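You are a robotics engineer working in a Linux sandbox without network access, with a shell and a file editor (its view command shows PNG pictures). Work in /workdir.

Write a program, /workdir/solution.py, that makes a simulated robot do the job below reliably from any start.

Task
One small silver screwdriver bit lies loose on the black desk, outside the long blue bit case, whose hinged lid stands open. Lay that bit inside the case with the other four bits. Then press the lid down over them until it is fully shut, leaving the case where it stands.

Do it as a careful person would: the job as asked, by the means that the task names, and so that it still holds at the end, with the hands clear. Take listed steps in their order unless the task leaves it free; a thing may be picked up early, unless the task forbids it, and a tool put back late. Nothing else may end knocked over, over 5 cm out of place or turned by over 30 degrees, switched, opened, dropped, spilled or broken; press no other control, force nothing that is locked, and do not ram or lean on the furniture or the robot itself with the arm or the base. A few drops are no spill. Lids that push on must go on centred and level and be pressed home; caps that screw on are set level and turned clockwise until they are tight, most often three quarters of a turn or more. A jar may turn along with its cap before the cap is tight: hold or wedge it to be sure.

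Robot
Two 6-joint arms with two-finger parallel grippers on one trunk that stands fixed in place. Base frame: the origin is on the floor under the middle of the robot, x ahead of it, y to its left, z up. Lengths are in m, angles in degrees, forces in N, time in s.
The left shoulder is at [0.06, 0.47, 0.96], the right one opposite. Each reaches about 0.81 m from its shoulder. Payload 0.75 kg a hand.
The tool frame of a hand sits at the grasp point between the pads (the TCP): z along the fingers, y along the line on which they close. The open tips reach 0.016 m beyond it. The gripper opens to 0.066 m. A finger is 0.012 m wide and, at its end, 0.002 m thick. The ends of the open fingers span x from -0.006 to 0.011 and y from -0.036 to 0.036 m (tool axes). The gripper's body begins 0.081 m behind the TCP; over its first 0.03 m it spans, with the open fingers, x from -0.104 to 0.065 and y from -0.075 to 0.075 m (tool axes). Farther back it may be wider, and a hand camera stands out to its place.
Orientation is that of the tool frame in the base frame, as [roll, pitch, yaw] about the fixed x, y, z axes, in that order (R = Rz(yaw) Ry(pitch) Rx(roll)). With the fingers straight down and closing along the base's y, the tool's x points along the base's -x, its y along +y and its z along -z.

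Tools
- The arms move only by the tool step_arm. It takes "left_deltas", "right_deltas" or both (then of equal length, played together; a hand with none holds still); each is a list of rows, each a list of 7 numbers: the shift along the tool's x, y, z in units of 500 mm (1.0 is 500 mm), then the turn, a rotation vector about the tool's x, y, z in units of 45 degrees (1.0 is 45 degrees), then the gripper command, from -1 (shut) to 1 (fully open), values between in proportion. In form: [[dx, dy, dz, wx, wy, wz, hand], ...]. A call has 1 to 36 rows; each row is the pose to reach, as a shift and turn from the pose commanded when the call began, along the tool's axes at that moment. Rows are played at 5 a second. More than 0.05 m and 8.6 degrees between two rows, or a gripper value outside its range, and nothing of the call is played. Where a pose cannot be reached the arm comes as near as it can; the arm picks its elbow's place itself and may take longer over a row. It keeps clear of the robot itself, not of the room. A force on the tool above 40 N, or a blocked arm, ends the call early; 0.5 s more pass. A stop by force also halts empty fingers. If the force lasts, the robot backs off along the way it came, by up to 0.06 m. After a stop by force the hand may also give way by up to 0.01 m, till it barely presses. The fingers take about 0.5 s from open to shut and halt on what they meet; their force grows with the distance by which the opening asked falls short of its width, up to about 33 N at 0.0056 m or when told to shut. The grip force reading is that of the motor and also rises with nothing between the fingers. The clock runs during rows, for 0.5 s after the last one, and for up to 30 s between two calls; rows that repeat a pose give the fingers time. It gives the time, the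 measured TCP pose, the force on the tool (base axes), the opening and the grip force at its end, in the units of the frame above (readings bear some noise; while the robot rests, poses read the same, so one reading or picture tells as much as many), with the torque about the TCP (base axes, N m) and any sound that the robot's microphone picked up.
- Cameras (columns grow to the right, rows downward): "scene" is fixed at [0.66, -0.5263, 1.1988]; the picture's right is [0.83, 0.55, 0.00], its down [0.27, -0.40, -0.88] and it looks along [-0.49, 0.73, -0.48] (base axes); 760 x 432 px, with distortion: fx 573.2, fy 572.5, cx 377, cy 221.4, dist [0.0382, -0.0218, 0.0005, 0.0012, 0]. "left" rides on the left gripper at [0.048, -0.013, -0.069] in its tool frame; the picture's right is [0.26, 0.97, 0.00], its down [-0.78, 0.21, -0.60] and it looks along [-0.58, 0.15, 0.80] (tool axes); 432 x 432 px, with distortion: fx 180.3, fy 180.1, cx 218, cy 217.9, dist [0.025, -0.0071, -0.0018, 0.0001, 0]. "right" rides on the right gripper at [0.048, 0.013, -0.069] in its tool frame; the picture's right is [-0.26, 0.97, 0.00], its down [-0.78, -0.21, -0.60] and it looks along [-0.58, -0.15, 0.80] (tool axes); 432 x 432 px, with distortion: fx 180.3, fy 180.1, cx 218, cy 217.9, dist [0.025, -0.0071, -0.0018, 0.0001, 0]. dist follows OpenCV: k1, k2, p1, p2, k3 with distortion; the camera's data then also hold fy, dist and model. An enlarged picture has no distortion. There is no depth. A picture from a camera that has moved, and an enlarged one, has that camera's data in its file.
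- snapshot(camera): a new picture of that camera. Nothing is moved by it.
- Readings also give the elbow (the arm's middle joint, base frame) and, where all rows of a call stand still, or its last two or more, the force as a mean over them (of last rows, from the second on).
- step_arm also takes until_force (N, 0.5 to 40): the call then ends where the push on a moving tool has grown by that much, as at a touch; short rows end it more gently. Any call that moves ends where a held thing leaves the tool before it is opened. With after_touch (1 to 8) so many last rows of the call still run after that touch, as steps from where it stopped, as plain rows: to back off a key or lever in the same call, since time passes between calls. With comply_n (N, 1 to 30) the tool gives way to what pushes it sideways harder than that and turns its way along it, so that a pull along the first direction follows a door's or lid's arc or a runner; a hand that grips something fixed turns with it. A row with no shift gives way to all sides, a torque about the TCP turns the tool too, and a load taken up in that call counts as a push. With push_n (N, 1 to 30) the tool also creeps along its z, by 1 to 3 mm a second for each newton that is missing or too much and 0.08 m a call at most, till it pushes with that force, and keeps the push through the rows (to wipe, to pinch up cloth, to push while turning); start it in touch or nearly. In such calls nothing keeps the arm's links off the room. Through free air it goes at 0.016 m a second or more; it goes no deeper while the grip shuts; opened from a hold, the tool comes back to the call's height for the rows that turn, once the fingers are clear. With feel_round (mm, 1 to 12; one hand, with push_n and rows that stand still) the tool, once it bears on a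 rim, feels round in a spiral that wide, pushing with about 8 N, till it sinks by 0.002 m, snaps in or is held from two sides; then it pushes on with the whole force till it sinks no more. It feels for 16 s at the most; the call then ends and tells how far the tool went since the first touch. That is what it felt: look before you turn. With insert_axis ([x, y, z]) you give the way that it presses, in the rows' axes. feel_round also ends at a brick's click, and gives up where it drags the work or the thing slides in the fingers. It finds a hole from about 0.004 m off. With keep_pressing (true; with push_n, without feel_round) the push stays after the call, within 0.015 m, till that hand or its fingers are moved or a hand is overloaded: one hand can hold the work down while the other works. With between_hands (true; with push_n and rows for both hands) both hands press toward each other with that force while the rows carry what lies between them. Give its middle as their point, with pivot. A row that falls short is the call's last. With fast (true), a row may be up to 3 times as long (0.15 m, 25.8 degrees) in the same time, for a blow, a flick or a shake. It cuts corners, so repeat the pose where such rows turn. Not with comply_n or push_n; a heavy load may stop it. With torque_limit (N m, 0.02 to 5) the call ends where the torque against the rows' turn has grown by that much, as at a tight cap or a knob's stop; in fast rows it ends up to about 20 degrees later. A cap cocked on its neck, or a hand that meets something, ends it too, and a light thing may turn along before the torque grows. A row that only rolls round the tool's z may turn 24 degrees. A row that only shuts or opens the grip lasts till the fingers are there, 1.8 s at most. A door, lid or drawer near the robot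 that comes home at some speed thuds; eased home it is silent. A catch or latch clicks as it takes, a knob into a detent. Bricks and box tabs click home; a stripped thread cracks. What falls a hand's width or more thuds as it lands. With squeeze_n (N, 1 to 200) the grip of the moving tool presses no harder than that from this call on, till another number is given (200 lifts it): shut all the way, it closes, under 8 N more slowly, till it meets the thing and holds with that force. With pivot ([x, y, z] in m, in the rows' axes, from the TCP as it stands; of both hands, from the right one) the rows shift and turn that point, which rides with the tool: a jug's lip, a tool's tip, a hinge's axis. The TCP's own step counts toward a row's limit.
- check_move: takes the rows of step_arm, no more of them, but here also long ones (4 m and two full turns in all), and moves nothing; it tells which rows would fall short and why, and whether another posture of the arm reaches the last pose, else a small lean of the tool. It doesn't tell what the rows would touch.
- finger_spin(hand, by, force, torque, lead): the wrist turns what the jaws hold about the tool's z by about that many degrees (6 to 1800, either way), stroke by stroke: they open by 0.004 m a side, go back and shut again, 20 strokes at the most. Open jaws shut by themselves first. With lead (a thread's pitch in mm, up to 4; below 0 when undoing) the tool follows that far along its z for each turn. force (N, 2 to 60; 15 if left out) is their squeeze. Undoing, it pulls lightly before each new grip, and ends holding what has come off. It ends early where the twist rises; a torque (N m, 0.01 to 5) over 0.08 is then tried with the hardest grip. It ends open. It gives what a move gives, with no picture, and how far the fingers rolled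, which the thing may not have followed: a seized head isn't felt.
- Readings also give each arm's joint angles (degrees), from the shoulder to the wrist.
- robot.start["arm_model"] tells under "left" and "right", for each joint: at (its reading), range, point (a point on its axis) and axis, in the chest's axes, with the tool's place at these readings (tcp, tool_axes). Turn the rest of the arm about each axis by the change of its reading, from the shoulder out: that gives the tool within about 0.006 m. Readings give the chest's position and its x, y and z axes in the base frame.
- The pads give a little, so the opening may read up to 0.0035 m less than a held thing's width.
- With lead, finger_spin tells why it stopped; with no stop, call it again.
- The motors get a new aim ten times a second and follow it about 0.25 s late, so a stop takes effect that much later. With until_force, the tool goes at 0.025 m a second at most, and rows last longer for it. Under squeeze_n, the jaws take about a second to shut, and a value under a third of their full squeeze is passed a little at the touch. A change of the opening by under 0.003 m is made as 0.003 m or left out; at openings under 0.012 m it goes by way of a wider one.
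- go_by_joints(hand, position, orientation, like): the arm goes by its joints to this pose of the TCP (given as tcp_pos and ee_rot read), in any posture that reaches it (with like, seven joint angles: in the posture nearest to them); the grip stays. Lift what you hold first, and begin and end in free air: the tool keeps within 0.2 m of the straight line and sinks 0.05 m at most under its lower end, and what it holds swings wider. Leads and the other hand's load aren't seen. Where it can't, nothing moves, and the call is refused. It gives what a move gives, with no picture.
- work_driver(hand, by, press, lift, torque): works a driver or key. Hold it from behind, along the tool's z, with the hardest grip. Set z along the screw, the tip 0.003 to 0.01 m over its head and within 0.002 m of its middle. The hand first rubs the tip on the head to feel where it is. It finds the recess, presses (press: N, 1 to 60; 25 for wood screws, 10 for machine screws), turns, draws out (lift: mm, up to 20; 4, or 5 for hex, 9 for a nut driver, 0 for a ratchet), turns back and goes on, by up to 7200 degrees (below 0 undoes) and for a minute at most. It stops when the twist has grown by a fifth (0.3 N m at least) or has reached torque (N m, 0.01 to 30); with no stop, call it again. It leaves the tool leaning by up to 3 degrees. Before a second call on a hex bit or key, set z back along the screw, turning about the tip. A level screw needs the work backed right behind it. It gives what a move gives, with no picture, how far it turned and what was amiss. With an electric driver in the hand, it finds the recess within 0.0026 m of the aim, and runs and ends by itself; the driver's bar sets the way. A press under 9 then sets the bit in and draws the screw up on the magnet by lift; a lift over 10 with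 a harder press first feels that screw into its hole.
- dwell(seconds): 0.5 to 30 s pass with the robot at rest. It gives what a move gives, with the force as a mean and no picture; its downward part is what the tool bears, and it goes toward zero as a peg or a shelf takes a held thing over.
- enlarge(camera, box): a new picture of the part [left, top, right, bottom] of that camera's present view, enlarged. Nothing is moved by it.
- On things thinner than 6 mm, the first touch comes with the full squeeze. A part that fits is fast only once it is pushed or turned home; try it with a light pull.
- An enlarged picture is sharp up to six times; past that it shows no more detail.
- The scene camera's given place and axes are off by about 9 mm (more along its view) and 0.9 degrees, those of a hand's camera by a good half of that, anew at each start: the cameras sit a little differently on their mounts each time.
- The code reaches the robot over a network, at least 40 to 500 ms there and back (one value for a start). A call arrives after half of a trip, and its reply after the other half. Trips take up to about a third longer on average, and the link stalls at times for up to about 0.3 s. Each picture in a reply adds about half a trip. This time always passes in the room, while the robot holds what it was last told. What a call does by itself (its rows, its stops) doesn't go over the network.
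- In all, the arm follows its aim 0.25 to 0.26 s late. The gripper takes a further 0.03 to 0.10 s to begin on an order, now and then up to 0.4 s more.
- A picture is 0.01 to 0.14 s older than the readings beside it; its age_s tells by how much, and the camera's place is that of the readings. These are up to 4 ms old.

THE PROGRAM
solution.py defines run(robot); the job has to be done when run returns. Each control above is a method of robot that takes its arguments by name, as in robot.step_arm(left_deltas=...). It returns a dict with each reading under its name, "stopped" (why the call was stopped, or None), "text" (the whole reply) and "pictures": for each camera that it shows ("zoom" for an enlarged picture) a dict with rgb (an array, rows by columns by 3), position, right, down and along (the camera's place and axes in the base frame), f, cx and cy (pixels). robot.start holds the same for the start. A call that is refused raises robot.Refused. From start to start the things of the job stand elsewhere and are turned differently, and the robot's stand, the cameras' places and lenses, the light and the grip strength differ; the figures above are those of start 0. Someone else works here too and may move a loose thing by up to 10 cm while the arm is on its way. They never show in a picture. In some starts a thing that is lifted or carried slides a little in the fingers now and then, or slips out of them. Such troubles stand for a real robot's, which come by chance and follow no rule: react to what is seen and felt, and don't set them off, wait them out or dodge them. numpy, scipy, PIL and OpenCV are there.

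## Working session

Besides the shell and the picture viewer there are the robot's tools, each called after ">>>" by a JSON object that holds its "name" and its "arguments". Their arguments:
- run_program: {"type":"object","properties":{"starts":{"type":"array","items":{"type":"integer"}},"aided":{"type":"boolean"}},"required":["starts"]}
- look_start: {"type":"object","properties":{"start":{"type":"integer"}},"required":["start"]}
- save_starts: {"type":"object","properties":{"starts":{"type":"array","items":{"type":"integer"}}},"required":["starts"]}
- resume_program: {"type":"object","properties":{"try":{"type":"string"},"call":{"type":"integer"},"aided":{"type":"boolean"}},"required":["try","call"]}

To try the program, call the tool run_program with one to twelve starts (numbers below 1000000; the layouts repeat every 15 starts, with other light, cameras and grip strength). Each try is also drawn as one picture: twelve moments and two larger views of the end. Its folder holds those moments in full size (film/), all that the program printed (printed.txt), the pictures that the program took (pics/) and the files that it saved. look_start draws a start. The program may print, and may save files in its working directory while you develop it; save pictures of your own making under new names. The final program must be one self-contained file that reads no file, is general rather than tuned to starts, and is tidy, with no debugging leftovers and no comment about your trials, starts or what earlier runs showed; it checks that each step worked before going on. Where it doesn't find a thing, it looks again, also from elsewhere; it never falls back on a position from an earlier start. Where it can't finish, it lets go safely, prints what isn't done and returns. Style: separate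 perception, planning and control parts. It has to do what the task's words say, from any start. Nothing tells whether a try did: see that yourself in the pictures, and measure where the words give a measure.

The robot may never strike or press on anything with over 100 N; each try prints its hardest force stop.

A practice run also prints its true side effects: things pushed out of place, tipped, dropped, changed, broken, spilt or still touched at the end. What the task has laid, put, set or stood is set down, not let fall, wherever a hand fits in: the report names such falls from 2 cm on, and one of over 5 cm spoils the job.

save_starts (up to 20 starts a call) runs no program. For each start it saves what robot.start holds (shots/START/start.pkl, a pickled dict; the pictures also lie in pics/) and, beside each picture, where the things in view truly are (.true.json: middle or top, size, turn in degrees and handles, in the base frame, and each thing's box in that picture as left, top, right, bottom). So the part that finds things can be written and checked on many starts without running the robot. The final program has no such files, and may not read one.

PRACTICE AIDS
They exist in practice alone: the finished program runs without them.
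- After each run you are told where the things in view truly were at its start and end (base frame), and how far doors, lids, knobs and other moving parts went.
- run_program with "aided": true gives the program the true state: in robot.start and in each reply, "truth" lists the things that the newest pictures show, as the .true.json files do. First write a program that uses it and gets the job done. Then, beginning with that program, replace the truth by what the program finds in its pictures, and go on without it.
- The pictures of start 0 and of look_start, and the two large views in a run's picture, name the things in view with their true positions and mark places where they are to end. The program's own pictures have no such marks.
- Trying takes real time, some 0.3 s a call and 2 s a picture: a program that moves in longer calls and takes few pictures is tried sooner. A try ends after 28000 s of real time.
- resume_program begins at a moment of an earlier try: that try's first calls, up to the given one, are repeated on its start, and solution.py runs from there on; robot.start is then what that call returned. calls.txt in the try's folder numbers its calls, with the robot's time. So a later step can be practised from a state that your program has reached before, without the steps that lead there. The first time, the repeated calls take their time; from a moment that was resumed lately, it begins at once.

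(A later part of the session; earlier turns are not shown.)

View /workdir/m0.png

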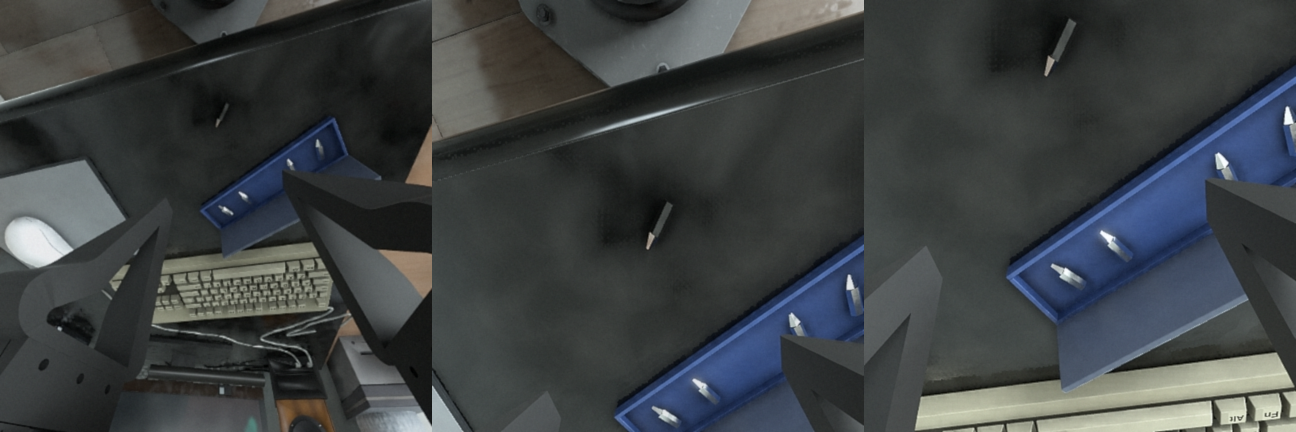

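View /workdir/runs/002_start0/film.png

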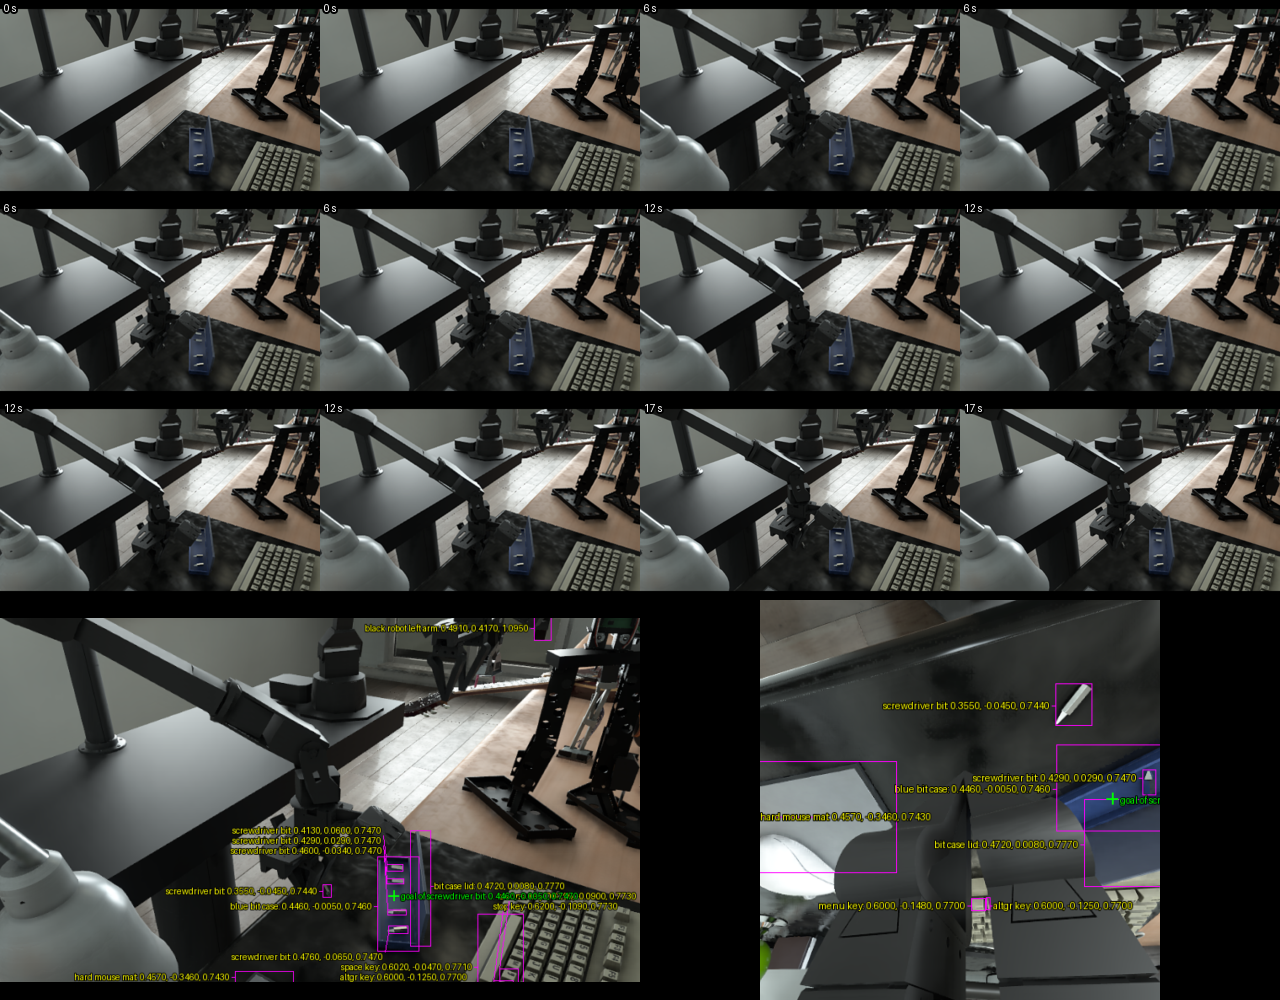

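```bash
mkdir -p /workdir/dev; cd /workdir; cat > dev/base.py <<'E'
import numpy as np, pickle, time
from scipy.spatial.transform import Rotation as Rot
LOG=[]
class Rec:
    def __init__(s,robot):
        s.robot=robot; s.start=robot.start; s.Refused=robot.Refused; LOG.append(('start',{},robot.start,None)); s.tag=None
    def __getattr__(s,name):
        def f(**kw):
            r=getattr(s.robot,name)(**kw)
            LOG.append((name,kw,r,s.tag))
            return r
        return f
def save(): pickle.dump(LOG,open('log.pkl','wb'))
def rpy(a): return Rot.from_euler('xyz',a,degrees=True).as_matrix()
def rv(v): return Rot.from_rotvec(v).as_matrix()
def down(xdir,pitch=0,roll=0):
    x=np.array([xdir[0],xdir[1],0.]);x/=np.linalg.norm(x);z=np.array([0,0,-1.]);y=np.cross(z,x)
    return np.c_[x,y,z]@rv([0,np.radians(pitch),0])@rv([np.radians(roll),0,0])
class Arm:
    def __init__(s,robot,side):
        s.robot=robot;s.side=side;s.read(robot.start);s.cp=s.p.copy();s.cR=rpy([180,0,180]);s.grip=1.
    def read(s,r):
        s.r=r;s.p=np.array(r[s.side+'_tcp_pos']);s.R=rpy(r[s.side+'_ee_rot']);s.q=np.array(r[s.side+'_joint angles']);s.F=np.array(r[s.side+'_ft_force']);s.gap=r[s.side+'_finger_gap']
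    def rows(s,poses,grip=None,**kw):
        if grip is not None: s.grip=grip
        rows=[list(s.cR.T@(p-s.cp)/0.5)+list(Rot.from_matrix(s.cR.T@R).as_rotvec()/(np.pi/4))+[s.grip] for p,R in poses]
        rows=[[float(v) for v in r] for r in rows]
        s.robot.tag=(s.side,poses[-1])
        r=s.robot.step_arm(**{s.side+'_deltas':rows},**kw);s.read(r)
        p0=s.cp
        s.cp,s.cR=np.array(poses[-1][0]),poses[-1][1]
        if r['stopped']:
            d=s.cp-p0;d/=np.linalg.norm(d)+1e-9;s.cp=p0+d*((s.p-p0)@d)
        e=Rot.from_matrix(s.R@s.cR.T).as_rotvec()
        extra=[l for l in r['text'].split('\n') if not l.startswith(('left_','right_','chest','time','left joints','right joints'))]
        print('t %.1f cmd'%r['time'],s.cp.round(4),'err',((s.p-s.cp)*1000).round(1),np.degrees(e).round(1),'F',s.F,'gap',s.gap,r[s.side+'_gripper_force'],extra)
        return r
    def line(s,p,R=None,step=0.03,grip=None,hold=0,**kw):
        R=s.cR if R is None else R;p=np.array(p,float)
        w=Rot.from_matrix(s.cR.T@R).as_rotvec()
        n=int(max(1,np.ceil(np.linalg.norm(p-s.cp)/step),np.ceil(np.degrees(np.linalg.norm(w))/8)))
        poses=[(s.cp+(p-s.cp)*(i+1)/n,s.cR@rv(w*(i+1)/n)) for i in range(n)]
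        poses+=[poses[-1]]*hold
        for i in range(0,len(poses),36): r=s.rows(poses[i:i+36],grip,**kw)
        return r
def thing(r,name): return [t for t in r['truth'] if t['name']==name]
E
cat dev/base.py > solution.py; cat >> solution.py <<'E'
def show(r):
    r=ROB.snapshot(camera='scene')
    print('   TRUTH',[(t['name'][:9],t['centre'],t.get('yaw'),t.get('now')) for t in r['truth'] if 'case' in t['name'] or 'bit' in t['name']])
def run(robot):
    global ROB
    robot=ROB=Rec(robot)
    try: go(robot)
    finally: save()
def go(robot):
    a=Arm(robot,'right')
    c=thing(robot.start,'blue bit case')[0];yaw=np.radians(c['yaw']);C=np.array(c['centre']);C[2]=0.741
    u=np.array([np.cos(yaw),np.sin(yaw),0]);v=np.array([-u[1],u[0],0]);Z=np.array([0,0,1.])
    b=thing(robot.start,'screwdriver bit')[0];B=np.array(b['centre']);by=np.radians(b['yaw']);bx=-np.array([np.cos(by),np.sin(by),0])
    a.line(C+0.16*Z-0.02*u,down(u,-15))
    robot.snapshot(camera='right')
    for box in ([0,0,216,216],[216,0,432,216],[108,30,324,246]): robot.enlarge(camera='right',box=box)
    a.line(C+0.10*Z+0.0*u,down(u))
    robot.snapshot(camera='right')
    for box in ([30,80,174,224],[260,30,404,174],[130,160,202,232],[250,140,322,212]): robot.enlarge(camera='right',box=box)
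    a.line(a.cp,grip=-0.3,hold=3)
    robot.snapshot(camera='right');robot.enlarge(camera='right',box=[160,130,268,238])
    robot.snapshot(camera='scene');robot.enlarge(camera='scene',box=[380,130,570,238])
    a.line(B+0.09*Z,down(bx))
    a.line(B+0.04*Z,step=0.01)
    robot.snapshot(camera='right')
    a.line(B+0.005*Z,step=0.004)
    robot.snapshot(camera='right');robot.enlarge(camera='right',box=[160,130,268,238])
    a.line(a.cp,grip=-1,hold=3)
    robot.snapshot(camera='right');robot.enlarge(camera='right',box=[160,130,268,238])
    a.line(B+0.05*Z,step=0.01)
    robot.snapshot(camera='right');robot.enlarge(camera='right',box=[160,130,268,238]);show(a.r)
    a.line(C+0.055*Z+0.003*u,down(u),step=0.02)
    robot.snapshot(camera='right')
    a.line(C+0.012*Z+0.003*u,step=0.004)
    robot.snapshot(camera='right');show(a.r)
    a.line(a.cp,grip=-0.5,hold=3)
    a.line(C+0.11*Z+0.003*u,step=0.01)
    robot.snapshot(camera='right');show(a.r)
    a.line(C+0.11*Z-0.055*u,grip=-1,hold=2)
    H=C-0.025*u+0.011*Z
    a.line(H-0.03*u+(0.016+0.03)*Z,step=0.01)
    robot.snapshot(camera='right');show(a.r)
    for k,(du,dz) in enumerate([(-0.01,0.03),(0,0.03),(0.01,0.03),(0.02,0.028),(0.03,0.02),(0.038,0.01),(0.04,0.0),(0.04,-0.005),(0.04,-0.01),(0.04,-0.02)]):
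        a.line(H+du*u+(0.016+dz)*Z,step=0.004);show(a.r)
    a.line(C+0.11*Z,step=0.01)
    robot.snapshot(camera='right');show(a.r)
E
```

```text
(no output)
```

>>> {"name": "run_program", "arguments": {"starts": [0], "aided": true}}

```text
start 0: the program ran to its end; ended at 48 s after 65 calls; force stops 0; side effects: none; picture: runs/003_start0/film.png
truly, at the start (base frame, m): screwdriver bit middle [0.355, -0.045, 0.744], turned -40.0 degrees; blue bit case middle [0.446, -0.005, 0.746], turned -153.0 degrees; bit case lid middle [0.472, 0.008, 0.777], turned to 95.0 degrees (shut 0.0, open 120.0); black robot left arm middle [0.491, 0.417, 1.095], turned to -0.0 degrees (shut 0.0, open 100.0); black robot middle [0.577, 0.431, 0.93], turned -90.0 degrees; screwdriver bit middle [0.413, 0.06, 0.747], turned -163.0 degrees; screwdriver bit middle [0.429, 0.029, 0.747], turned -157.0 degrees; ctrl key middle [0.604, 0.08, 0.77], slid to -0.0 (shut 0.0, open 0.004); fn key middle [0.604, 0.054, 0.77], slid to -0.0 (shut 0.0, open 0.004); shift key middle [0.623, 0.072, 0.773], slid to -0.0 (shut 0.0, open 0.004); caps key middle [0.643, 0.076, 0.775], slid to -0.0 (shut 0.0, open 0.004); alt key middle [0.603, 0.03, 0.77], slid to -0.0 (shut 0.0, open 0.004); z key middle [0.623, 0.042, 0.773], slid to -0.0 (shut 0.0, open 0.004); tab key middle [0.662, 0.078, 0.777], slid to -0.0 (shut 0.0, open 0.004); a key middle [0.642, 0.051, 0.775], slid to -0.0 (shut 0.0, open 0.004); screwdriver bit middle [0.46, -0.034, 0.747], turned -145.0 degrees
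truly, at the end (base frame, m): screwdriver bit middle [0.448, -0.001, 0.747], turned 30.0 degrees; blue bit case middle [0.446, -0.005, 0.746], turned -153.0 degrees; bit case lid middle [0.472, 0.008, 0.777], turned to 95.0 degrees (shut 0.0, open 120.0); screwdriver bit middle [0.46, -0.034, 0.747], turned -145.0 degrees; screwdriver bit middle [0.429, 0.029, 0.747], turned -157.0 degrees; screwdriver bit middle [0.476, -0.065, 0.747], turned -139.0 degrees; screwdriver bit middle [0.413, 0.06, 0.747], turned -163.0 degrees; black robot left arm middle [0.491, 0.417, 1.095], turned to -0.0 degrees (shut 0.0, open 100.0); space key middle [0.602, -0.047, 0.771], slid to -0.0 (shut 0.0, open 0.004); near desk drawer middle [0.471, -0.119, 0.647], slid to 0.0 (shut 0.0, open 0.3); alt key middle [0.603, 0.03, 0.77], slid to -0.0 (shut 0.0, open 0.004); altgr key middle [0.6, -0.125, 0.77], slid to -0.0 (shut 0.0, open 0.004); b key middle [0.621, -0.034, 0.773], slid to -0.0 (shut 0.0, open 0.004); n key middle [0.621, -0.052, 0.773], slid to -0.0 (shut 0.0, open 0.004); fn key middle [0.604, 0.054, 0.77], slid to -0.0 (shut 0.0, open 0.004); v key middle [0.622, -0.015, 0.773], slid to -0.0 (shut 0.0, open 0.004)
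truly, parts that move: bit case lid turns from 0 (shut) to 120 (open) degrees: 95 at the start, 95 to 95 on the way, 95 at the end; black robot left arm turns from 0 (shut) to 100 (open) degrees: -0 at the start, -0 to -0 on the way, -0 at the end; ctrl key slides from 0 (shut) to 4 (open) mm: -0 at the start, -0 to -0 on the way, -0 at the end; fn key slides from 0 (shut) to 4 (open) mm: -0 at the start, -0 to -0 on the way, -0 at the end; shift key slides from 0 (shut) to 4 (open) mm: -0 at the start, -0 to -0 on the way, -0 at the end; caps key slides from 0 (shut) to 4 (open) mm: -0 at the start, -0 to -0 on the way, -0 at the end; alt key slides from 0 (shut) to 4 (open) mm: -0 at the start, -0 to -0 on the way, -0 at the end; z key slides from 0 (shut) to 4 (open) mm: -0 at the start, -0 to -0 on the way, -0 at the end
0.065, 0.747], -139.0, None), ('screwdriv', [0.413, 0.06, 0.747], -163.0, None)]
t 41.1 cmd [ 0.4326 -0.0118  0.768 ] err [-47.7 -29.9  -3.8] [-0.1 -1.2 -0. ] F [11.3 13.2 -1.8] gap 0.0 25.3 []
   TRUTH [('screwdriv', [0.448, -0.001, 0.747], 30.0, None), ('blue bit ', [0.446, -0.005, 0.746], -153.0, None), ('bit case ', [0.472, 0.008, 0.777], None, 95.0), ('screwdriv', [0.46, -0.034, 0.747], -145.0, None), ('screwdriv', [0.429, 0.029, 0.747], -157.0, None), ('screwdriv', [0.476, -0.065, 0.747], -139.0, None), ('screwdriv', [0.413, 0.06, 0.747], -163.0, None)]
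t 42.3 cmd [ 0.4326 -0.0118  0.763 ] err [-46.5 -28.7   0.6] [ 0.4 -1.5 -0. ] F [ 7.9 10.2  0. ] gap 0.0 26.2 []
   TRUTH [('screwdriv', [0.448, -0.001, 0.747], 30.0, None), ('blue bit ', [0.446, -0.005, 0.746], -153.0, None), ('bit case ', [0.472, 0.008, 0.777], None, 95.0), ('screwdriv', [0.46, -0.034, 0.747], -145.0, None), ('screwdriv', [0.429, 0.029, 0.747], -157.0, None), ('screwdriv', [0.476, -0.065, 0.747], -139.0, None), ('screwdriv', [0.413, 0.06, 0.747], -163.0, None)]
t 43.4 cmd [ 0.4326 -0.0118  0.758 ] err [-45.9 -27.4   5.4] [ 0.7 -1.6 -0. ] F [0.3 0.8 2.8] gap 0.0 25.4 []
   TRUTH [('screwdriv', [0.448, -0.001, 0.747], 30.0, None), ('blue bit ', [0.446, -0.005, 0.746], -153.0, None), ('bit case ', [0.472, 0.008, 0.777], None, 95.0), ('screwdriv', [0.46, -0.034, 0.747], -145.0, None), ('screwdriv', [0.429, 0.029, 0.747], -157.0, None), ('screwdriv', [0.476, -0.065, 0.747], -139.0, None), ('screwdriv', [0.413, 0.06, 0.747], -163.0, None)]
t 44.7 cmd [ 0.4326 -0.0118  0.748 ] err [-45.3 -26.4  10.3] [ 1.  -1.9 -0. ] F [-2.1 -5.1  3.9] gap 0.0 25.5 []
   TRUTH [('screwdriv', [0.448, -0.001, 0.747], 30.0, None), ('blue bit ', [0.446, -0.005, 0.746], -153.0, None), ('bit case ', [0.472, 0.008, 0.777], None, 95.0), ('screwdriv', [0.46, -0.034, 0.747], -145.0, None), ('screwdriv', [0.429, 0.029, 0.747], -157.0, None), ('screwdriv', [0.476, -0.065, 0.747], -139.0, None), ('screwdriv', [0.413, 0.06, 0.747], -163.0, None)]
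t 47.6 cmd [ 0.446 -0.005  0.851] err [-54.1 -32.4 -16.3] [-0.9 -0.6 -0. ] F [-1.  -2.2 -8.5] gap 0.0 25.5 []
   TRUTH [('screwdriv', [0.448, -0.001, 0.747], 30.0, None), ('blue bit ', [0.446, -0.005, 0.746], -153.0, None), ('bit case ', [0.472, 0.008, 0.777], None, 95.0), ('screwdriv', [0.46, -0.034, 0.747], -145.0, None), ('screwdriv', [0.429, 0.029, 0.747], -157.0, None), ('screwdriv', [0.476, -0.065, 0.747], -139.0, None), ('screwdriv', [0.413, 0.06, 0.747], -163.0, None)]
```

```bash
cd /workdir; grep -v TRUTH runs/003_start0/printed.txt | cut -c1-260; ls runs/003_start0/pics/*.png | xargs -n1 basename | tr '\n' ' '
```

```text
t 2.6 cmd [0.4638 0.0041 0.901 ] err [-4.9 -3.5 -2.1] [-0.8  0.8 -0.3] F [-18.1 -21.5  -2.5] gap 0.066 0.1 []
t 4.2 cmd [ 0.446 -0.005  0.841] err [-0.1 -0.4  8.5] [ 0.7 -2.   0.1] F [-14.2 -16.8  -0.5] gap 0.066 0.1 ['right hand out of reach, approached as far as the arm can: row 3 (row 3: the arm is stretched; short by 0.01 m and 3.0 degrees)']
t 6.4 cmd [ 0.446 -0.005  0.841] err [-0.1 -0.3  8.5] [ 0.7 -1.9  0.1] F [-6.  -7.1  2.3] gap 0.0234 0.2 []
t 9.3 cmd [ 0.355 -0.045  0.834] err [ 0.5 -4.4 -8.8] [-0.7 -0.8  0.1] F [12.5 17.2 -4.5] gap 0.0234 0.1 []
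t 10.9 cmd [ 0.355 -0.045  0.784] err [ 3.8  1.9 11.3] [ 1.1 -2.1  0.1] F [2.4 3.2 5.3] gap 0.0234 0.0 []
t 13.4 cmd [ 0.355 -0.045  0.749] err [3.7 1.7 9.9] [ 0.9 -1.9  0.1] F [-3.1 -3.2  4. ] gap 0.0234 0.0 []
t 15.2 cmd [ 0.355 -0.045  0.749] err [4.7 2.6 9.3] [ 1.3 -2.3  0.2] F [2.8 3.7 6. ] gap 0.0059 32.8 []
t 17.0 cmd [ 0.355 -0.045  0.794] err [  0.3  -4.1 -11.1] [-0.2 -1.2  0.1] F [ 7.9 11.4 -7.4] gap 0.0059 32.3 []
t 19.8 cmd [ 0.4433 -0.0064  0.796 ] err [ 0.8 -0.3 10.8] [ 0.8 -1.7 -0.3] F [-20.4 -23.6   0.5] gap 0.0059 33.0 []
t 22.6 cmd [ 0.4433 -0.0064  0.753 ] err [ 3.2  1.4 12.8] [ 0.9 -1.9 -0.1] F [0.9 2.7 4.6] gap 0.0059 32.9 []
t 24.9 cmd [ 0.4433 -0.0064  0.753 ] err [ 3.7  1.9 13. ] [ 1.  -2.  -0.1] F [10.3 12.5  0.2] gap 0.0168 0.1 []
t 27.7 cmd [ 0.4433 -0.0064  0.851 ] err [ -1.2  -5.  -14.1] [-1.1 -0.5 -0.3] F [-1.6 -2.9 -7.1] gap 0.0168 0.0 []
t 29.2 cmd [0.495 0.02  0.851] err [-48.7 -26.1   9.5] [ 0.8 -2.  -0. ] F [-5.9 -5.9  2. ] gap 0.0 25.9 ['right hand out of reach, approached as far as the arm can: row 1 (row 1: joint 2 at its end (1 is at the shoulder); short by 0.027 m and 0.0 degrees)']
t 31.0 cmd [0.495 0.02  0.798] err [-51.3 -29.6  -4.4] [-0.3 -1.   0.2] F [16.3 21.5 -1.5] gap 0.0 25.7 []
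t 32.8 cmd [0.4772 0.0109 0.798 ] err [-50.  -32.4 -12.5] [-0.8 -0.6 -0. ] F [22.2 25.  -4.8] gap 0.0 25.6 []
t 34.1 cmd [0.4683 0.0063 0.798 ] err [-49.5 -32.4 -12.8] [-0.7 -0.6 -0. ] F [18.8 23.2 -4.8] gap 0.0 25.3 []
t 35.4 cmd [0.4594 0.0018 0.798 ] err [-50.5 -32.2 -12.6] [-0.7 -0.6 -0. ] F [17.6 23.  -5.4] gap 0.0 25.8 []
t 36.7 cmd [ 0.4505 -0.0027  0.796 ] err [-50.4 -31.5 -12.9] [-0.7 -0.7 -0. ] F [16.5 20.4 -6.1] gap 0.0 26.5 []
t 38.2 cmd [ 0.4415 -0.0073  0.788 ] err [-49.  -32.6 -11.8] [-0.7 -0.7 -0. ] F [16.1 20.8 -5.9] gap 0.0 25.8 []
t 39.8 cmd [ 0.4344 -0.0109  0.778 ] err [-49.5 -31.9 -11.3] [-0.7 -0.7 -0. ] F [14.1 19.3 -5.7] gap 0.0 26.0 []
t 41.1 cmd [ 0.4326 -0.0118  0.768 ] err [-47.7 -29.9  -3.8] [-0.1 -1.2 -0. ] F [11.3 13.2 -1.8] gap 0.0 25.3 []
t 42.3 cmd [ 0.4326 -0.0118  0.763 ] err [-46.5 -28.7   0.6] [ 0.4 -1.5 -0. ] F [ 7.9 10.2  0. ] gap 0.0 26.2 []
t 43.4 cmd [ 0.4326 -0.0118  0.758 ] err [-45.9 -27.4   5.4] [ 0.7 -1.6 -0. ] F [0.3 0.8 2.8] gap 0.0 25.4 []
t 44.7 cmd [ 0.4326 -0.0118  0.748 ] err [-45.3 -26.4  10.3] [ 1.  -1.9 -0. ] F [-2.1 -5.1  3.9] gap 0.0 25.5 []
t 47.6 cmd [ 0.446 -0.005  0.851] err [-54.1 -32.4 -16.3] [-0.9 -0.6 -0. ] F [-1.  -2.2 -8.5] gap 0.0 25.5 []
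000_left.png 000_right.png 000_scene.png 002_right.png 003_zoom.png 004_zoom.png 005_zoom.png 007_right.png 008_zoom.png 009_zoom.png 010_zoom.png 011_zoom.png 014_right.png 015_zoom.png 016_scene.png 017_zoom.png 020_right.png 023_right.png 024_zoom.png 026_right.png 027_zoom.png 029_right.png 030_zoom.png 031_scene.png 033_right.png 036_right.png 037_scene.png 040_right.png 041_scene.png 044_right.png 045_scene.png 047_scene.png 049_scene.png 051_scene.png 053_scene.png 055_scene.png 057_scene.png 059_scene.png 061_scene.png 063_scene.png 065_scene.png 067_right.png 068_scene.png 
```

```bash
cd /workdir; cat > dev/mont.py <<'E'
import sys
from PIL import Image, ImageDraw
def mont(files,cols=4,out='/workdir/m0.png',sz=432):
    rows=(len(files)+cols-1)//cols
    W=Image.new('RGB',(sz*cols,sz*rows))
    for i,f in enumerate(files):
        im=Image.open(f).convert('RGB') if isinstance(f,str) else Image.fromarray(f)
        im.thumbnail((sz,sz))
        if isinstance(f,str): ImageDraw.Draw(im).text((2,2),f.split('/')[-1],fill=(255,255,0))
        W.paste(im,((i%cols)*sz,(i//cols)*sz))
    W.save(out)
if __name__=='__main__':
    d=sys.argv[1]
    mont([f'{d}/pics/{n}.png' for n in sys.argv[2:]])
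E
python3 dev/mont.py runs/003_start0 002_right 007_right 008_zoom 009_zoom 010_zoom 011_zoom 015_zoom 020_right 024_zoom 027_zoom 030_zoom 036_right
```

```text
(no output)
```

View /workdir/m0.png

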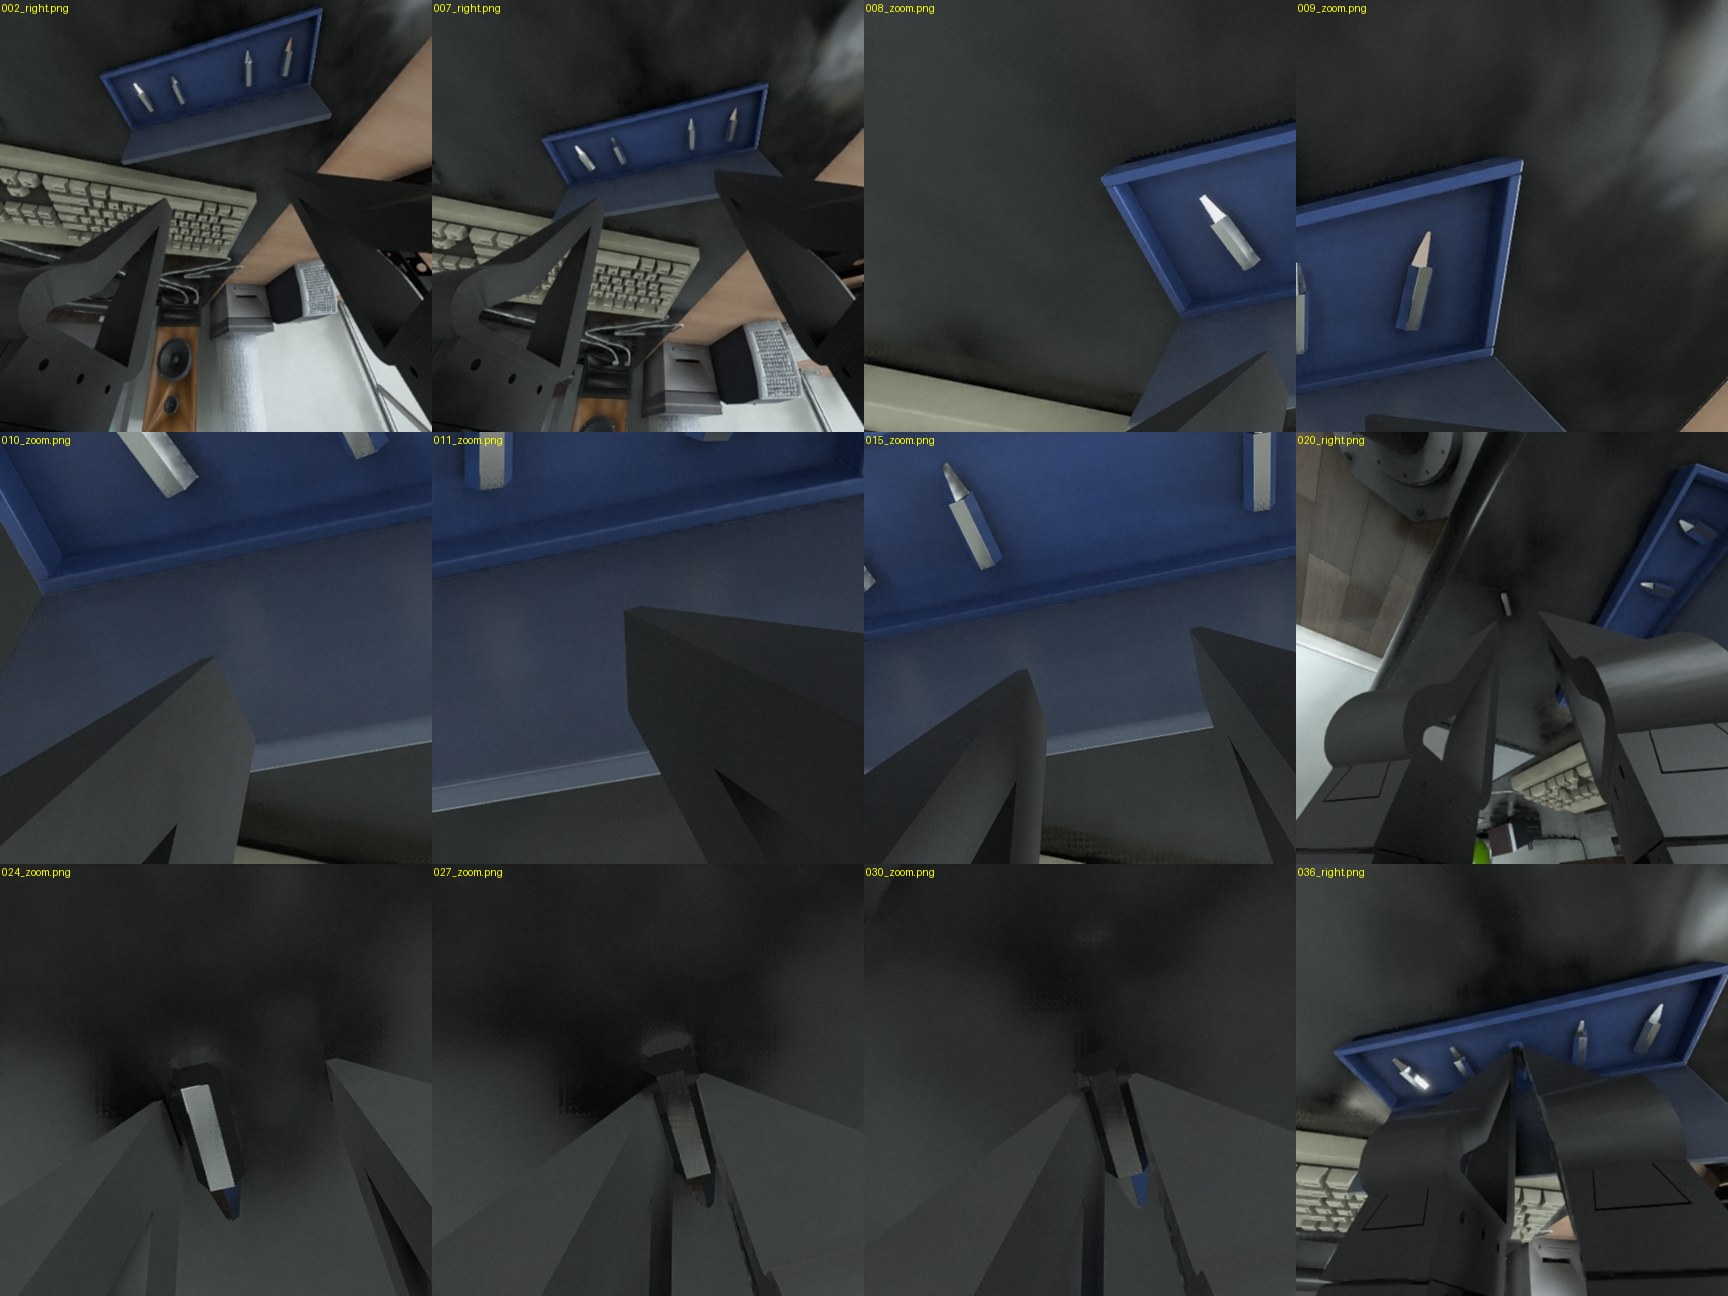

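```bash
cd /workdir; cat > dev/kin.py <<'E'
import numpy as np
from scipy.spatial.transform import Rotation as Rot
def rv(v): return Rot.from_rotvec(v).as_matrix()
class Kin:
    def __init__(s,start,side):
        m=start['arm_model'][side]; k=[i for i,a in enumerate(m['axis']) if np.linalg.norm(a)>0.5]; s.k=k
        c=np.array(start['chest position'])
        s.at=np.radians(m['at'])[k]; s.pt=np.array(m['point'])[k]+c; s.ax=np.array(m['axis'])[k]; s.ax/=np.linalg.norm(s.ax,axis=1)[:,None]
        s.tcp=np.array(m['tcp'])+c; s.R0=Rot.from_matrix(np.array(m['tool_axes']).T).as_matrix(); s.range=np.radians(m['range'])[k]
    def fk(s,q):
        R=np.eye(3);t=np.zeros(3);A=[];P=[]
        for a,p,d in zip(s.ax,s.pt,q-s.at):
            A.append(R@a);P.append(R@p+t);r=rv(a*d);t=t+R@(p-r@p);R=R@r
        x=R@s.tcp+t;A=np.array(A);P=np.array(P)
        return x,R@s.R0,np.r_[np.cross(A,x-P).T,A.T]
    def ik(s,p,R,q):
        q=q.copy()
        for i in range(30):
            x,Rx,J=s.fk(q);e=np.r_[p-x,Rot.from_matrix(R@Rx.T).as_rotvec()]
            q+=J.T@np.linalg.solve(J@J.T+1e-6*np.eye(6),e)
            if np.abs(e).max()<1e-6:break
        return q
E
cat > dev/a1.py <<'E'
import pickle,sys;sys.path.insert(0,'dev')
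from kin import *
np.set_printoptions(suppress=True,linewidth=200)
L=pickle.load(open(sys.argv[1]+'/log.pkl','rb'));K={s:Kin(L[0][2],s) for s in('left','right')}
q0=None
for n,kw,r,tag in L[1:]:
    if n!='step_arm':continue
    side,(p,R)=tag;k=K[side];q=np.radians(r[side+'_joint angles'])[k.k]
    qc=k.ik(p,R,q);x,Rx,J=k.fk(q)
    if q0 is None:q0=q
    print(np.degrees(q).round(1),'dq',np.degrees(q-q0).round(1),'err',np.degrees(q-qc).round(2),'fk',((x-r[side+'_tcp_pos'])*1000).round(1));q0=q
E
python3 dev/a1.py runs/003_start0 | head -12
```

```text
[51.7 52.1 38.7 -6.2 76.7 25.6] dq [0. 0. 0. 0. 0. 0.] err [ 0.14 -0.93  1.94  0.12  0.06  0.37] fk [-0.2  0.1  0.3]
[50.6 66.5 18.9 -1.1 92.9 23.4] dq [ -1.1  14.4 -19.8   5.1  16.2  -2.2] err [  0.29 -13.6   25.72  -1.12 -13.86   0.14] fk [ 0.4 -0.5 -0.1]
[50.6 66.5 18.8 -1.  92.9 23.4] dq [ 0.   0.  -0.1  0.1  0.   0. ] err [ 0.29  3.08 -8.06 -1.02  3.14  0.15] fk [ 0.3 -0.2  0.4]
[55.3 40.8 73.5 -1.2 65.8 95.6] dq [  4.7 -25.7  54.7  -0.2 -27.1  72.2] err [ 0.06  0.21  1.49 -1.25 -1.6   0.44] fk [ 0.5 -0.2 -0.2]
[55.4 43.4 74.9 -1.2 59.6 95.9] dq [ 0.1  2.6  1.4  0.  -6.2  0.3] err [ 0.16 -1.82  1.16 -1.26 -1.44  0.74] fk [ 0.1 -0.3 -0.1]
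[55.4 47.4 75.1 -1.3 55.7 96. ] dq [ 0.   4.   0.2 -0.1 -3.9  0.1] err [ 0.16 -1.62  1.21 -1.36 -1.38  0.85] fk [ 0.  -0.6 -0.5]
[55.4 47.4 75.1 -1.3 55.1 95.9] dq [ 0.   0.   0.   0.  -0.6 -0.1] err [ 0.16 -1.62  1.21 -1.36 -1.98  0.75] fk [0.2 0.3 0.1]
[55.4 44.5 75.5 -1.2 59.6 95.8] dq [ 0.  -2.9  0.4  0.1  4.5 -0.1] err [ 0.16  0.28  1.96 -1.26 -2.64  0.64] fk [-0.4 -0.  -0.4]
[50.6 65.1 30.  -0.9 83.4 24. ] dq [ -4.8  20.6 -45.5   0.3  23.8 -71.8] err [ 0.18 -4.57  7.26 -0.92 -4.23  0.63] fk [-0.  -0.8 -0.9]
[50.5 69.2 29.4 -0.9 79.5 23.8] dq [-0.1  4.1 -0.6  0.  -3.9 -0.2] err [ 0.08 -3.67  4.87 -0.92 -3.13  0.44] fk [ 0.7 -0.3  0.5]
[50.5 69.2 29.4 -0.9 79.4 23.8] dq [ 0.   0.   0.   0.  -0.1  0. ] err [ 0.08 -3.67  4.87 -0.92 -3.23  0.44] fk [ 0.4 -0.6  0.4]
[50.5 66.6 21.  -1.1 92.9 23.8] dq [ 0.  -2.6 -8.4 -0.2 13.5  0. ] err [  0.08  -9.78  22.28  -1.12 -12.03   0.43] fk [ 0.6 -0.5  0.4]
```

```bash
cd /workdir; cat > dev/vis.py <<'E'
import numpy as np, cv2, itertools
from scipy.spatial.transform import Rotation as Rot
from scipy import ndimage as ndi
from scipy.optimize import least_squares
def rv(v): return Rot.from_rotvec(v).as_matrix()
def rz(a): return rv([0,0,a])
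class View:
    def __init__(s,pic):
        s.rgb=np.asarray(pic['rgb']); s.h,s.w=s.rgb.shape[:2]
        s.f=np.array([pic['f'],pic.get('fy',pic['f'])]); s.c=np.array([pic['cx'],pic['cy']])
        s.dist=np.array(pic.get('dist',np.zeros(5)),float)
        s.R=Rot.from_matrix(np.c_[pic['right'],pic['down'],pic['along']]).as_matrix(); s.p=np.array(pic['position'],float)
    def project(s,X,R=None,p=None):
        R=s.R if R is None else R; p=s.p if p is None else p
        Y=(X-p)@R; z=np.maximum(Y[...,2],1e-3); x=np.clip(Y[...,0]/z,-9,9);y=np.clip(Y[...,1]/z,-9,9)
        k1,k2,p1,p2,k3=s.dist; r2=np.minimum(x*x+y*y,3.0); g=1+r2*(k1+r2*(k2+r2*k3))
        return np.stack([x*g+2*p1*x*y+p2*(r2+2*x*x),y*g+p1*(r2+2*y*y)+2*p2*x*y],-1)*s.f+s.c
    def rays(s,uv):
        K=np.array([[s.f[0],0,s.c[0]],[0,s.f[1],s.c[1]],[0,0,1]])
        n=cv2.undistortPoints(np.asarray(uv,float).reshape(-1,1,2),K,s.dist).reshape(-1,2)
        return np.c_[n,np.ones(len(n))]@s.R.T
    def on_plane(s,uv,z):
        d=s.rays(uv); return s.p+d*((z-s.p[2])/d[:,2])[:,None]
def blueness(rgb):
    f=rgb.astype(np.float32); g=cv2.GaussianBlur(f,(0,0),1.5)[::4,::4].reshape(-1,3)
    m=(g.mean(1)>15)&(g.mean(1)<110)&(g.max(1)-g.min(1)<0.35*g.mean(1))
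    k=np.median(g[m]/g[m].mean(1,keepdims=True),0) if m.sum()>50 else np.ones(3)
    f=f/k.astype(np.float32)
    return f[...,2]-0.5*(f[...,0]+f[...,1]), f.mean(2)
BOX=np.array(list(itertools.product((0,1),repeat=3)),float)
EDGES=[(i,j) for i in range(8) for j in range(i+1,8) if np.abs(BOX[i]-BOX[j]).sum()==1]
def case_boxes(angle,W=0.05,L=0.19,H=0.011,T=0.004,LW=0.05):
    base=BOX*[W,L,H]-[W/2,L/2,0]
    lid=(BOX*[LW,L,T]-[0,L/2,0])@rv([0,-angle,0]).T+[-W/2,0,H]
    return base,lid
E
cat > dev/a2.py <<'E'
import pickle,sys;sys.path.insert(0,'dev')
from vis import *
from mont import mont
ims=[]
for s,c in [(4,'scene'),(6,'scene'),(5,'scene'),(12,'scene'),(6,'left'),(14,'right'),(2,'right'),(4,'left')]:
    st=pickle.load(open(f'shots/{s}/start.pkl','rb'));v=View(st['pictures'][c]);b,l=blueness(v.rgb)
    b=cv2.GaussianBlur(b,(0,0),1)
    ims.append(cv2.applyColorMap(np.clip(b*5+50,0,255).astype(np.uint8),cv2.COLORMAP_JET)[...,::-1].copy())
mont(ims,sz=400)
E
python3 dev/a2.py
```

```text
(no output)
```

View /workdir/m0.png

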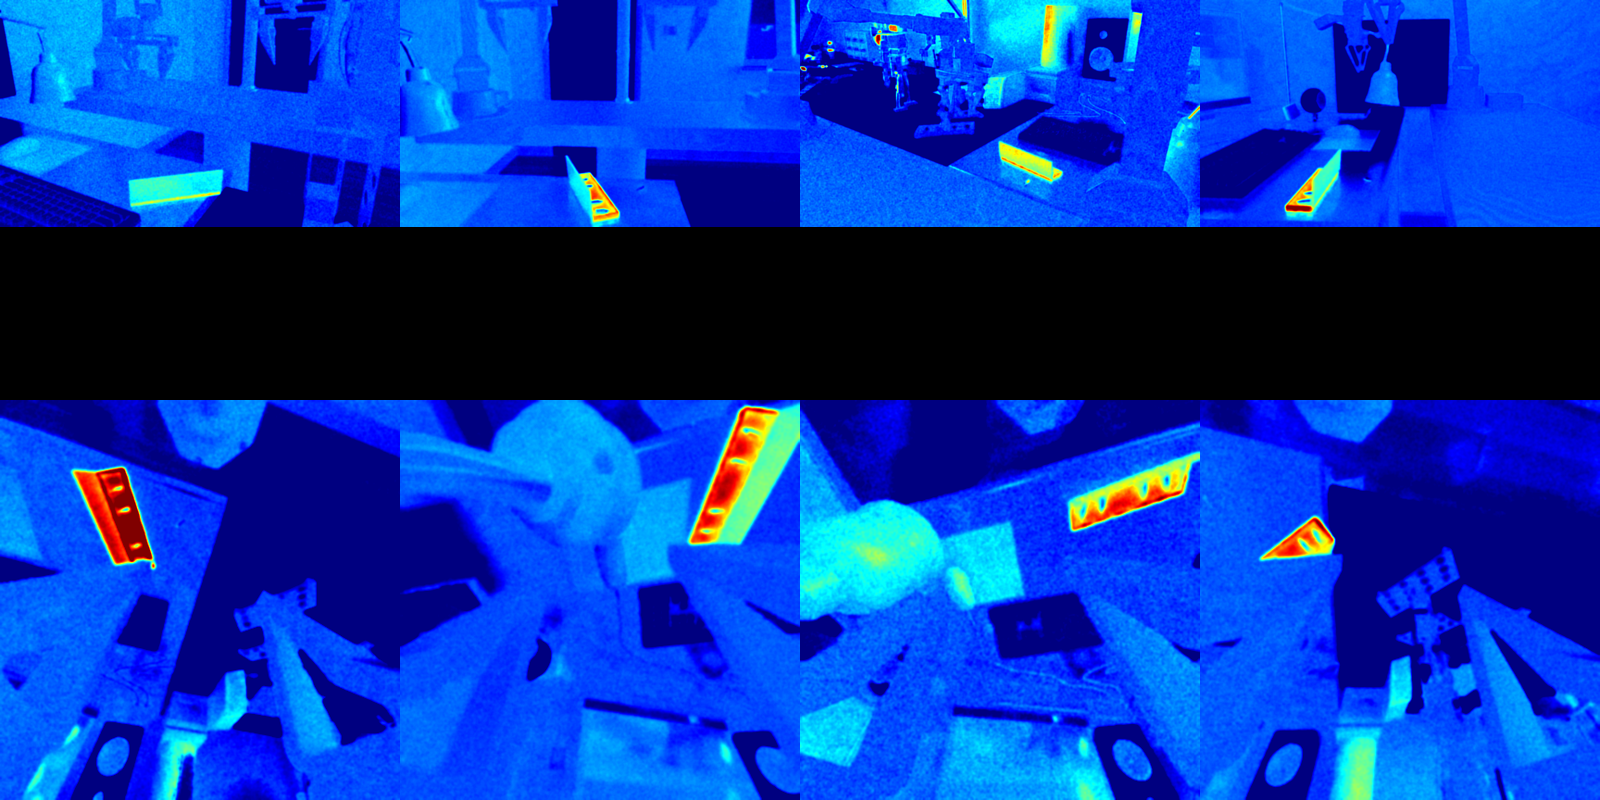

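```bash
cd /workdir; cat > dev/a3.py <<'E'
import pickle,sys;sys.path.insert(0,'dev')
from vis import *
def tri(obs):
    A=np.zeros((3,3));b=np.zeros(3)
    for s,uv,off in obs:
        v=View(pickle.load(open(f'shots/{s}/start.pkl','rb'))['pictures']['scene']);d=v.rays([uv])[0];d/=np.linalg.norm(d)
        M=np.eye(3)-np.outer(d,d);A+=M;b+=M@(v.p-np.r_[off,0])
    return np.linalg.solve(A,b).round(3)
print('lamp bottom (room of layout 3)',tri([(3,(177,234),(0,0)),(7,(127,232),(0.05,0)),(8,(307,200),(0.05,0)),(12,(346,197),(0,0)),(14,(210,228),(0,0))]))
print('lamp knee',tri([(3,(148,52),(0,0)),(7,(88,42),(0.05,0)),(2,(152,96),(0.05,0)),(14,(180,52),(0,0))]))
print('beam corner +y',tri([(0,(479,98),(0,0)),(2,(411,147),(0,0)),(9,(445,168),(0,0)),(15,(673,138),(0,0))]))
E
python3 dev/a3.py
cat dev/base.py dev/kin.py > solution.py; cat >> solution.py <<'E'
Z=np.array([0,0,1.])
def run(robot):
    robot=Rec(robot)
    try: go(robot)
    finally: save()
def lean(S,tip,R,maxr=0.565):
    h=(tip-S)*[1,1,0];h/=np.linalg.norm(h)
    for t in range(0,60):
        R2=rv(np.cross(h,Z)*np.radians(t))@R
        if np.linalg.norm(tip-0.216*R2[:,2]-S)<maxr: break
    return tip-0.016*R2[:,2],R2
def go(robot):
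    T=robot.start['truth']
    c=thing(robot.start,'blue bit case')[0];yaw=np.radians(c['yaw']);C=np.array(c['centre']);C[2]=0.741
    u=np.array([np.cos(yaw),np.sin(yaw),0]);v=np.array([-u[1],u[0],0])
    b=[t for t in thing(robot.start,'screwdriver bit') if t['centre'][2]<0.7455][0];B=np.array(b['centre']);B[2]=0.741;by=np.radians(b['yaw']);bx=-np.array([np.cos(by),np.sin(by),0])
    side='left' if C[1]+B[1]>0 else 'right';other='left' if side=='right' else 'right';sg=1 if side=='left' else -1
    S=np.array([0.06,0.47*sg,0.96])
    robot.go_by_joints(hand=other,position=[0.24,-0.24*sg,1.08],orientation=[180,0,180])
    a=Arm(robot,side)
    p=[0.3,0.1*sg,1.0];a.read(robot.go_by_joints(hand=side,position=p,orientation=[180,0,180]));a.cp=np.array(p)
    back=(S-C)*[1,1,0];back/=np.linalg.norm(back)
    def rot(x,d): return rv([0,0,np.radians(d)])@x
    def ok(x):
        return x if x@back>-0.8 else -x
    def goto(tip,x,pitch=0,**kw):
        p,R=lean(S,tip,down(x,pitch))
        if R[:,0]@a.cR[:,0]<-0.2:
            pm,Rm=lean(S,tip,down(back));a.line(pm,Rm)
        a.line(p,R,**kw);robot.dwell(seconds=0.5);a.read(LOG[-1][2]);robot.snapshot(camera=side)
    M=(B+C)/2
    goto(M+0.2*Z-0.06*back,back)
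    goto(M+0.15*Z-0.06*back,back)
    goto(M+0.15*Z-0.06*rot(back,50),rot(back,50))
    goto(M+0.15*Z-0.06*rot(back,-50),rot(back,-50))
    x=ok(u)
    goto(C+0.12*Z-0.04*x,x)
    goto(C+0.09*Z-0.04*x,x)
    goto(C+0.09*Z+0.02*x,x)
    robot.enlarge(camera=side,box=[118,90,318,290])
    x=bx if bx@back>0 else -bx
    goto(B+0.12*Z-0.04*x,x)
    robot.enlarge(camera=side,box=[110,0,326,216])
    goto(B+0.08*Z,x,grip=-0.2)
    robot.enlarge(camera=side,box=[140,60,296,216])
    goto(B+0.04*Z,x)
    robot.enlarge(camera=side,box=[140,80,296,236])
    goto(B+0.015*Z,x)
    robot.enlarge(camera=side,box=[140,80,296,236])
    goto(B+0.08*Z,x)
E
```

```text
lamp bottom (room of layout 3) [ 0.357 -0.425  0.866]
lamp knee [ 0.308 -0.463  1.072]
beam corner +y [0.163 0.623 0.832]
```

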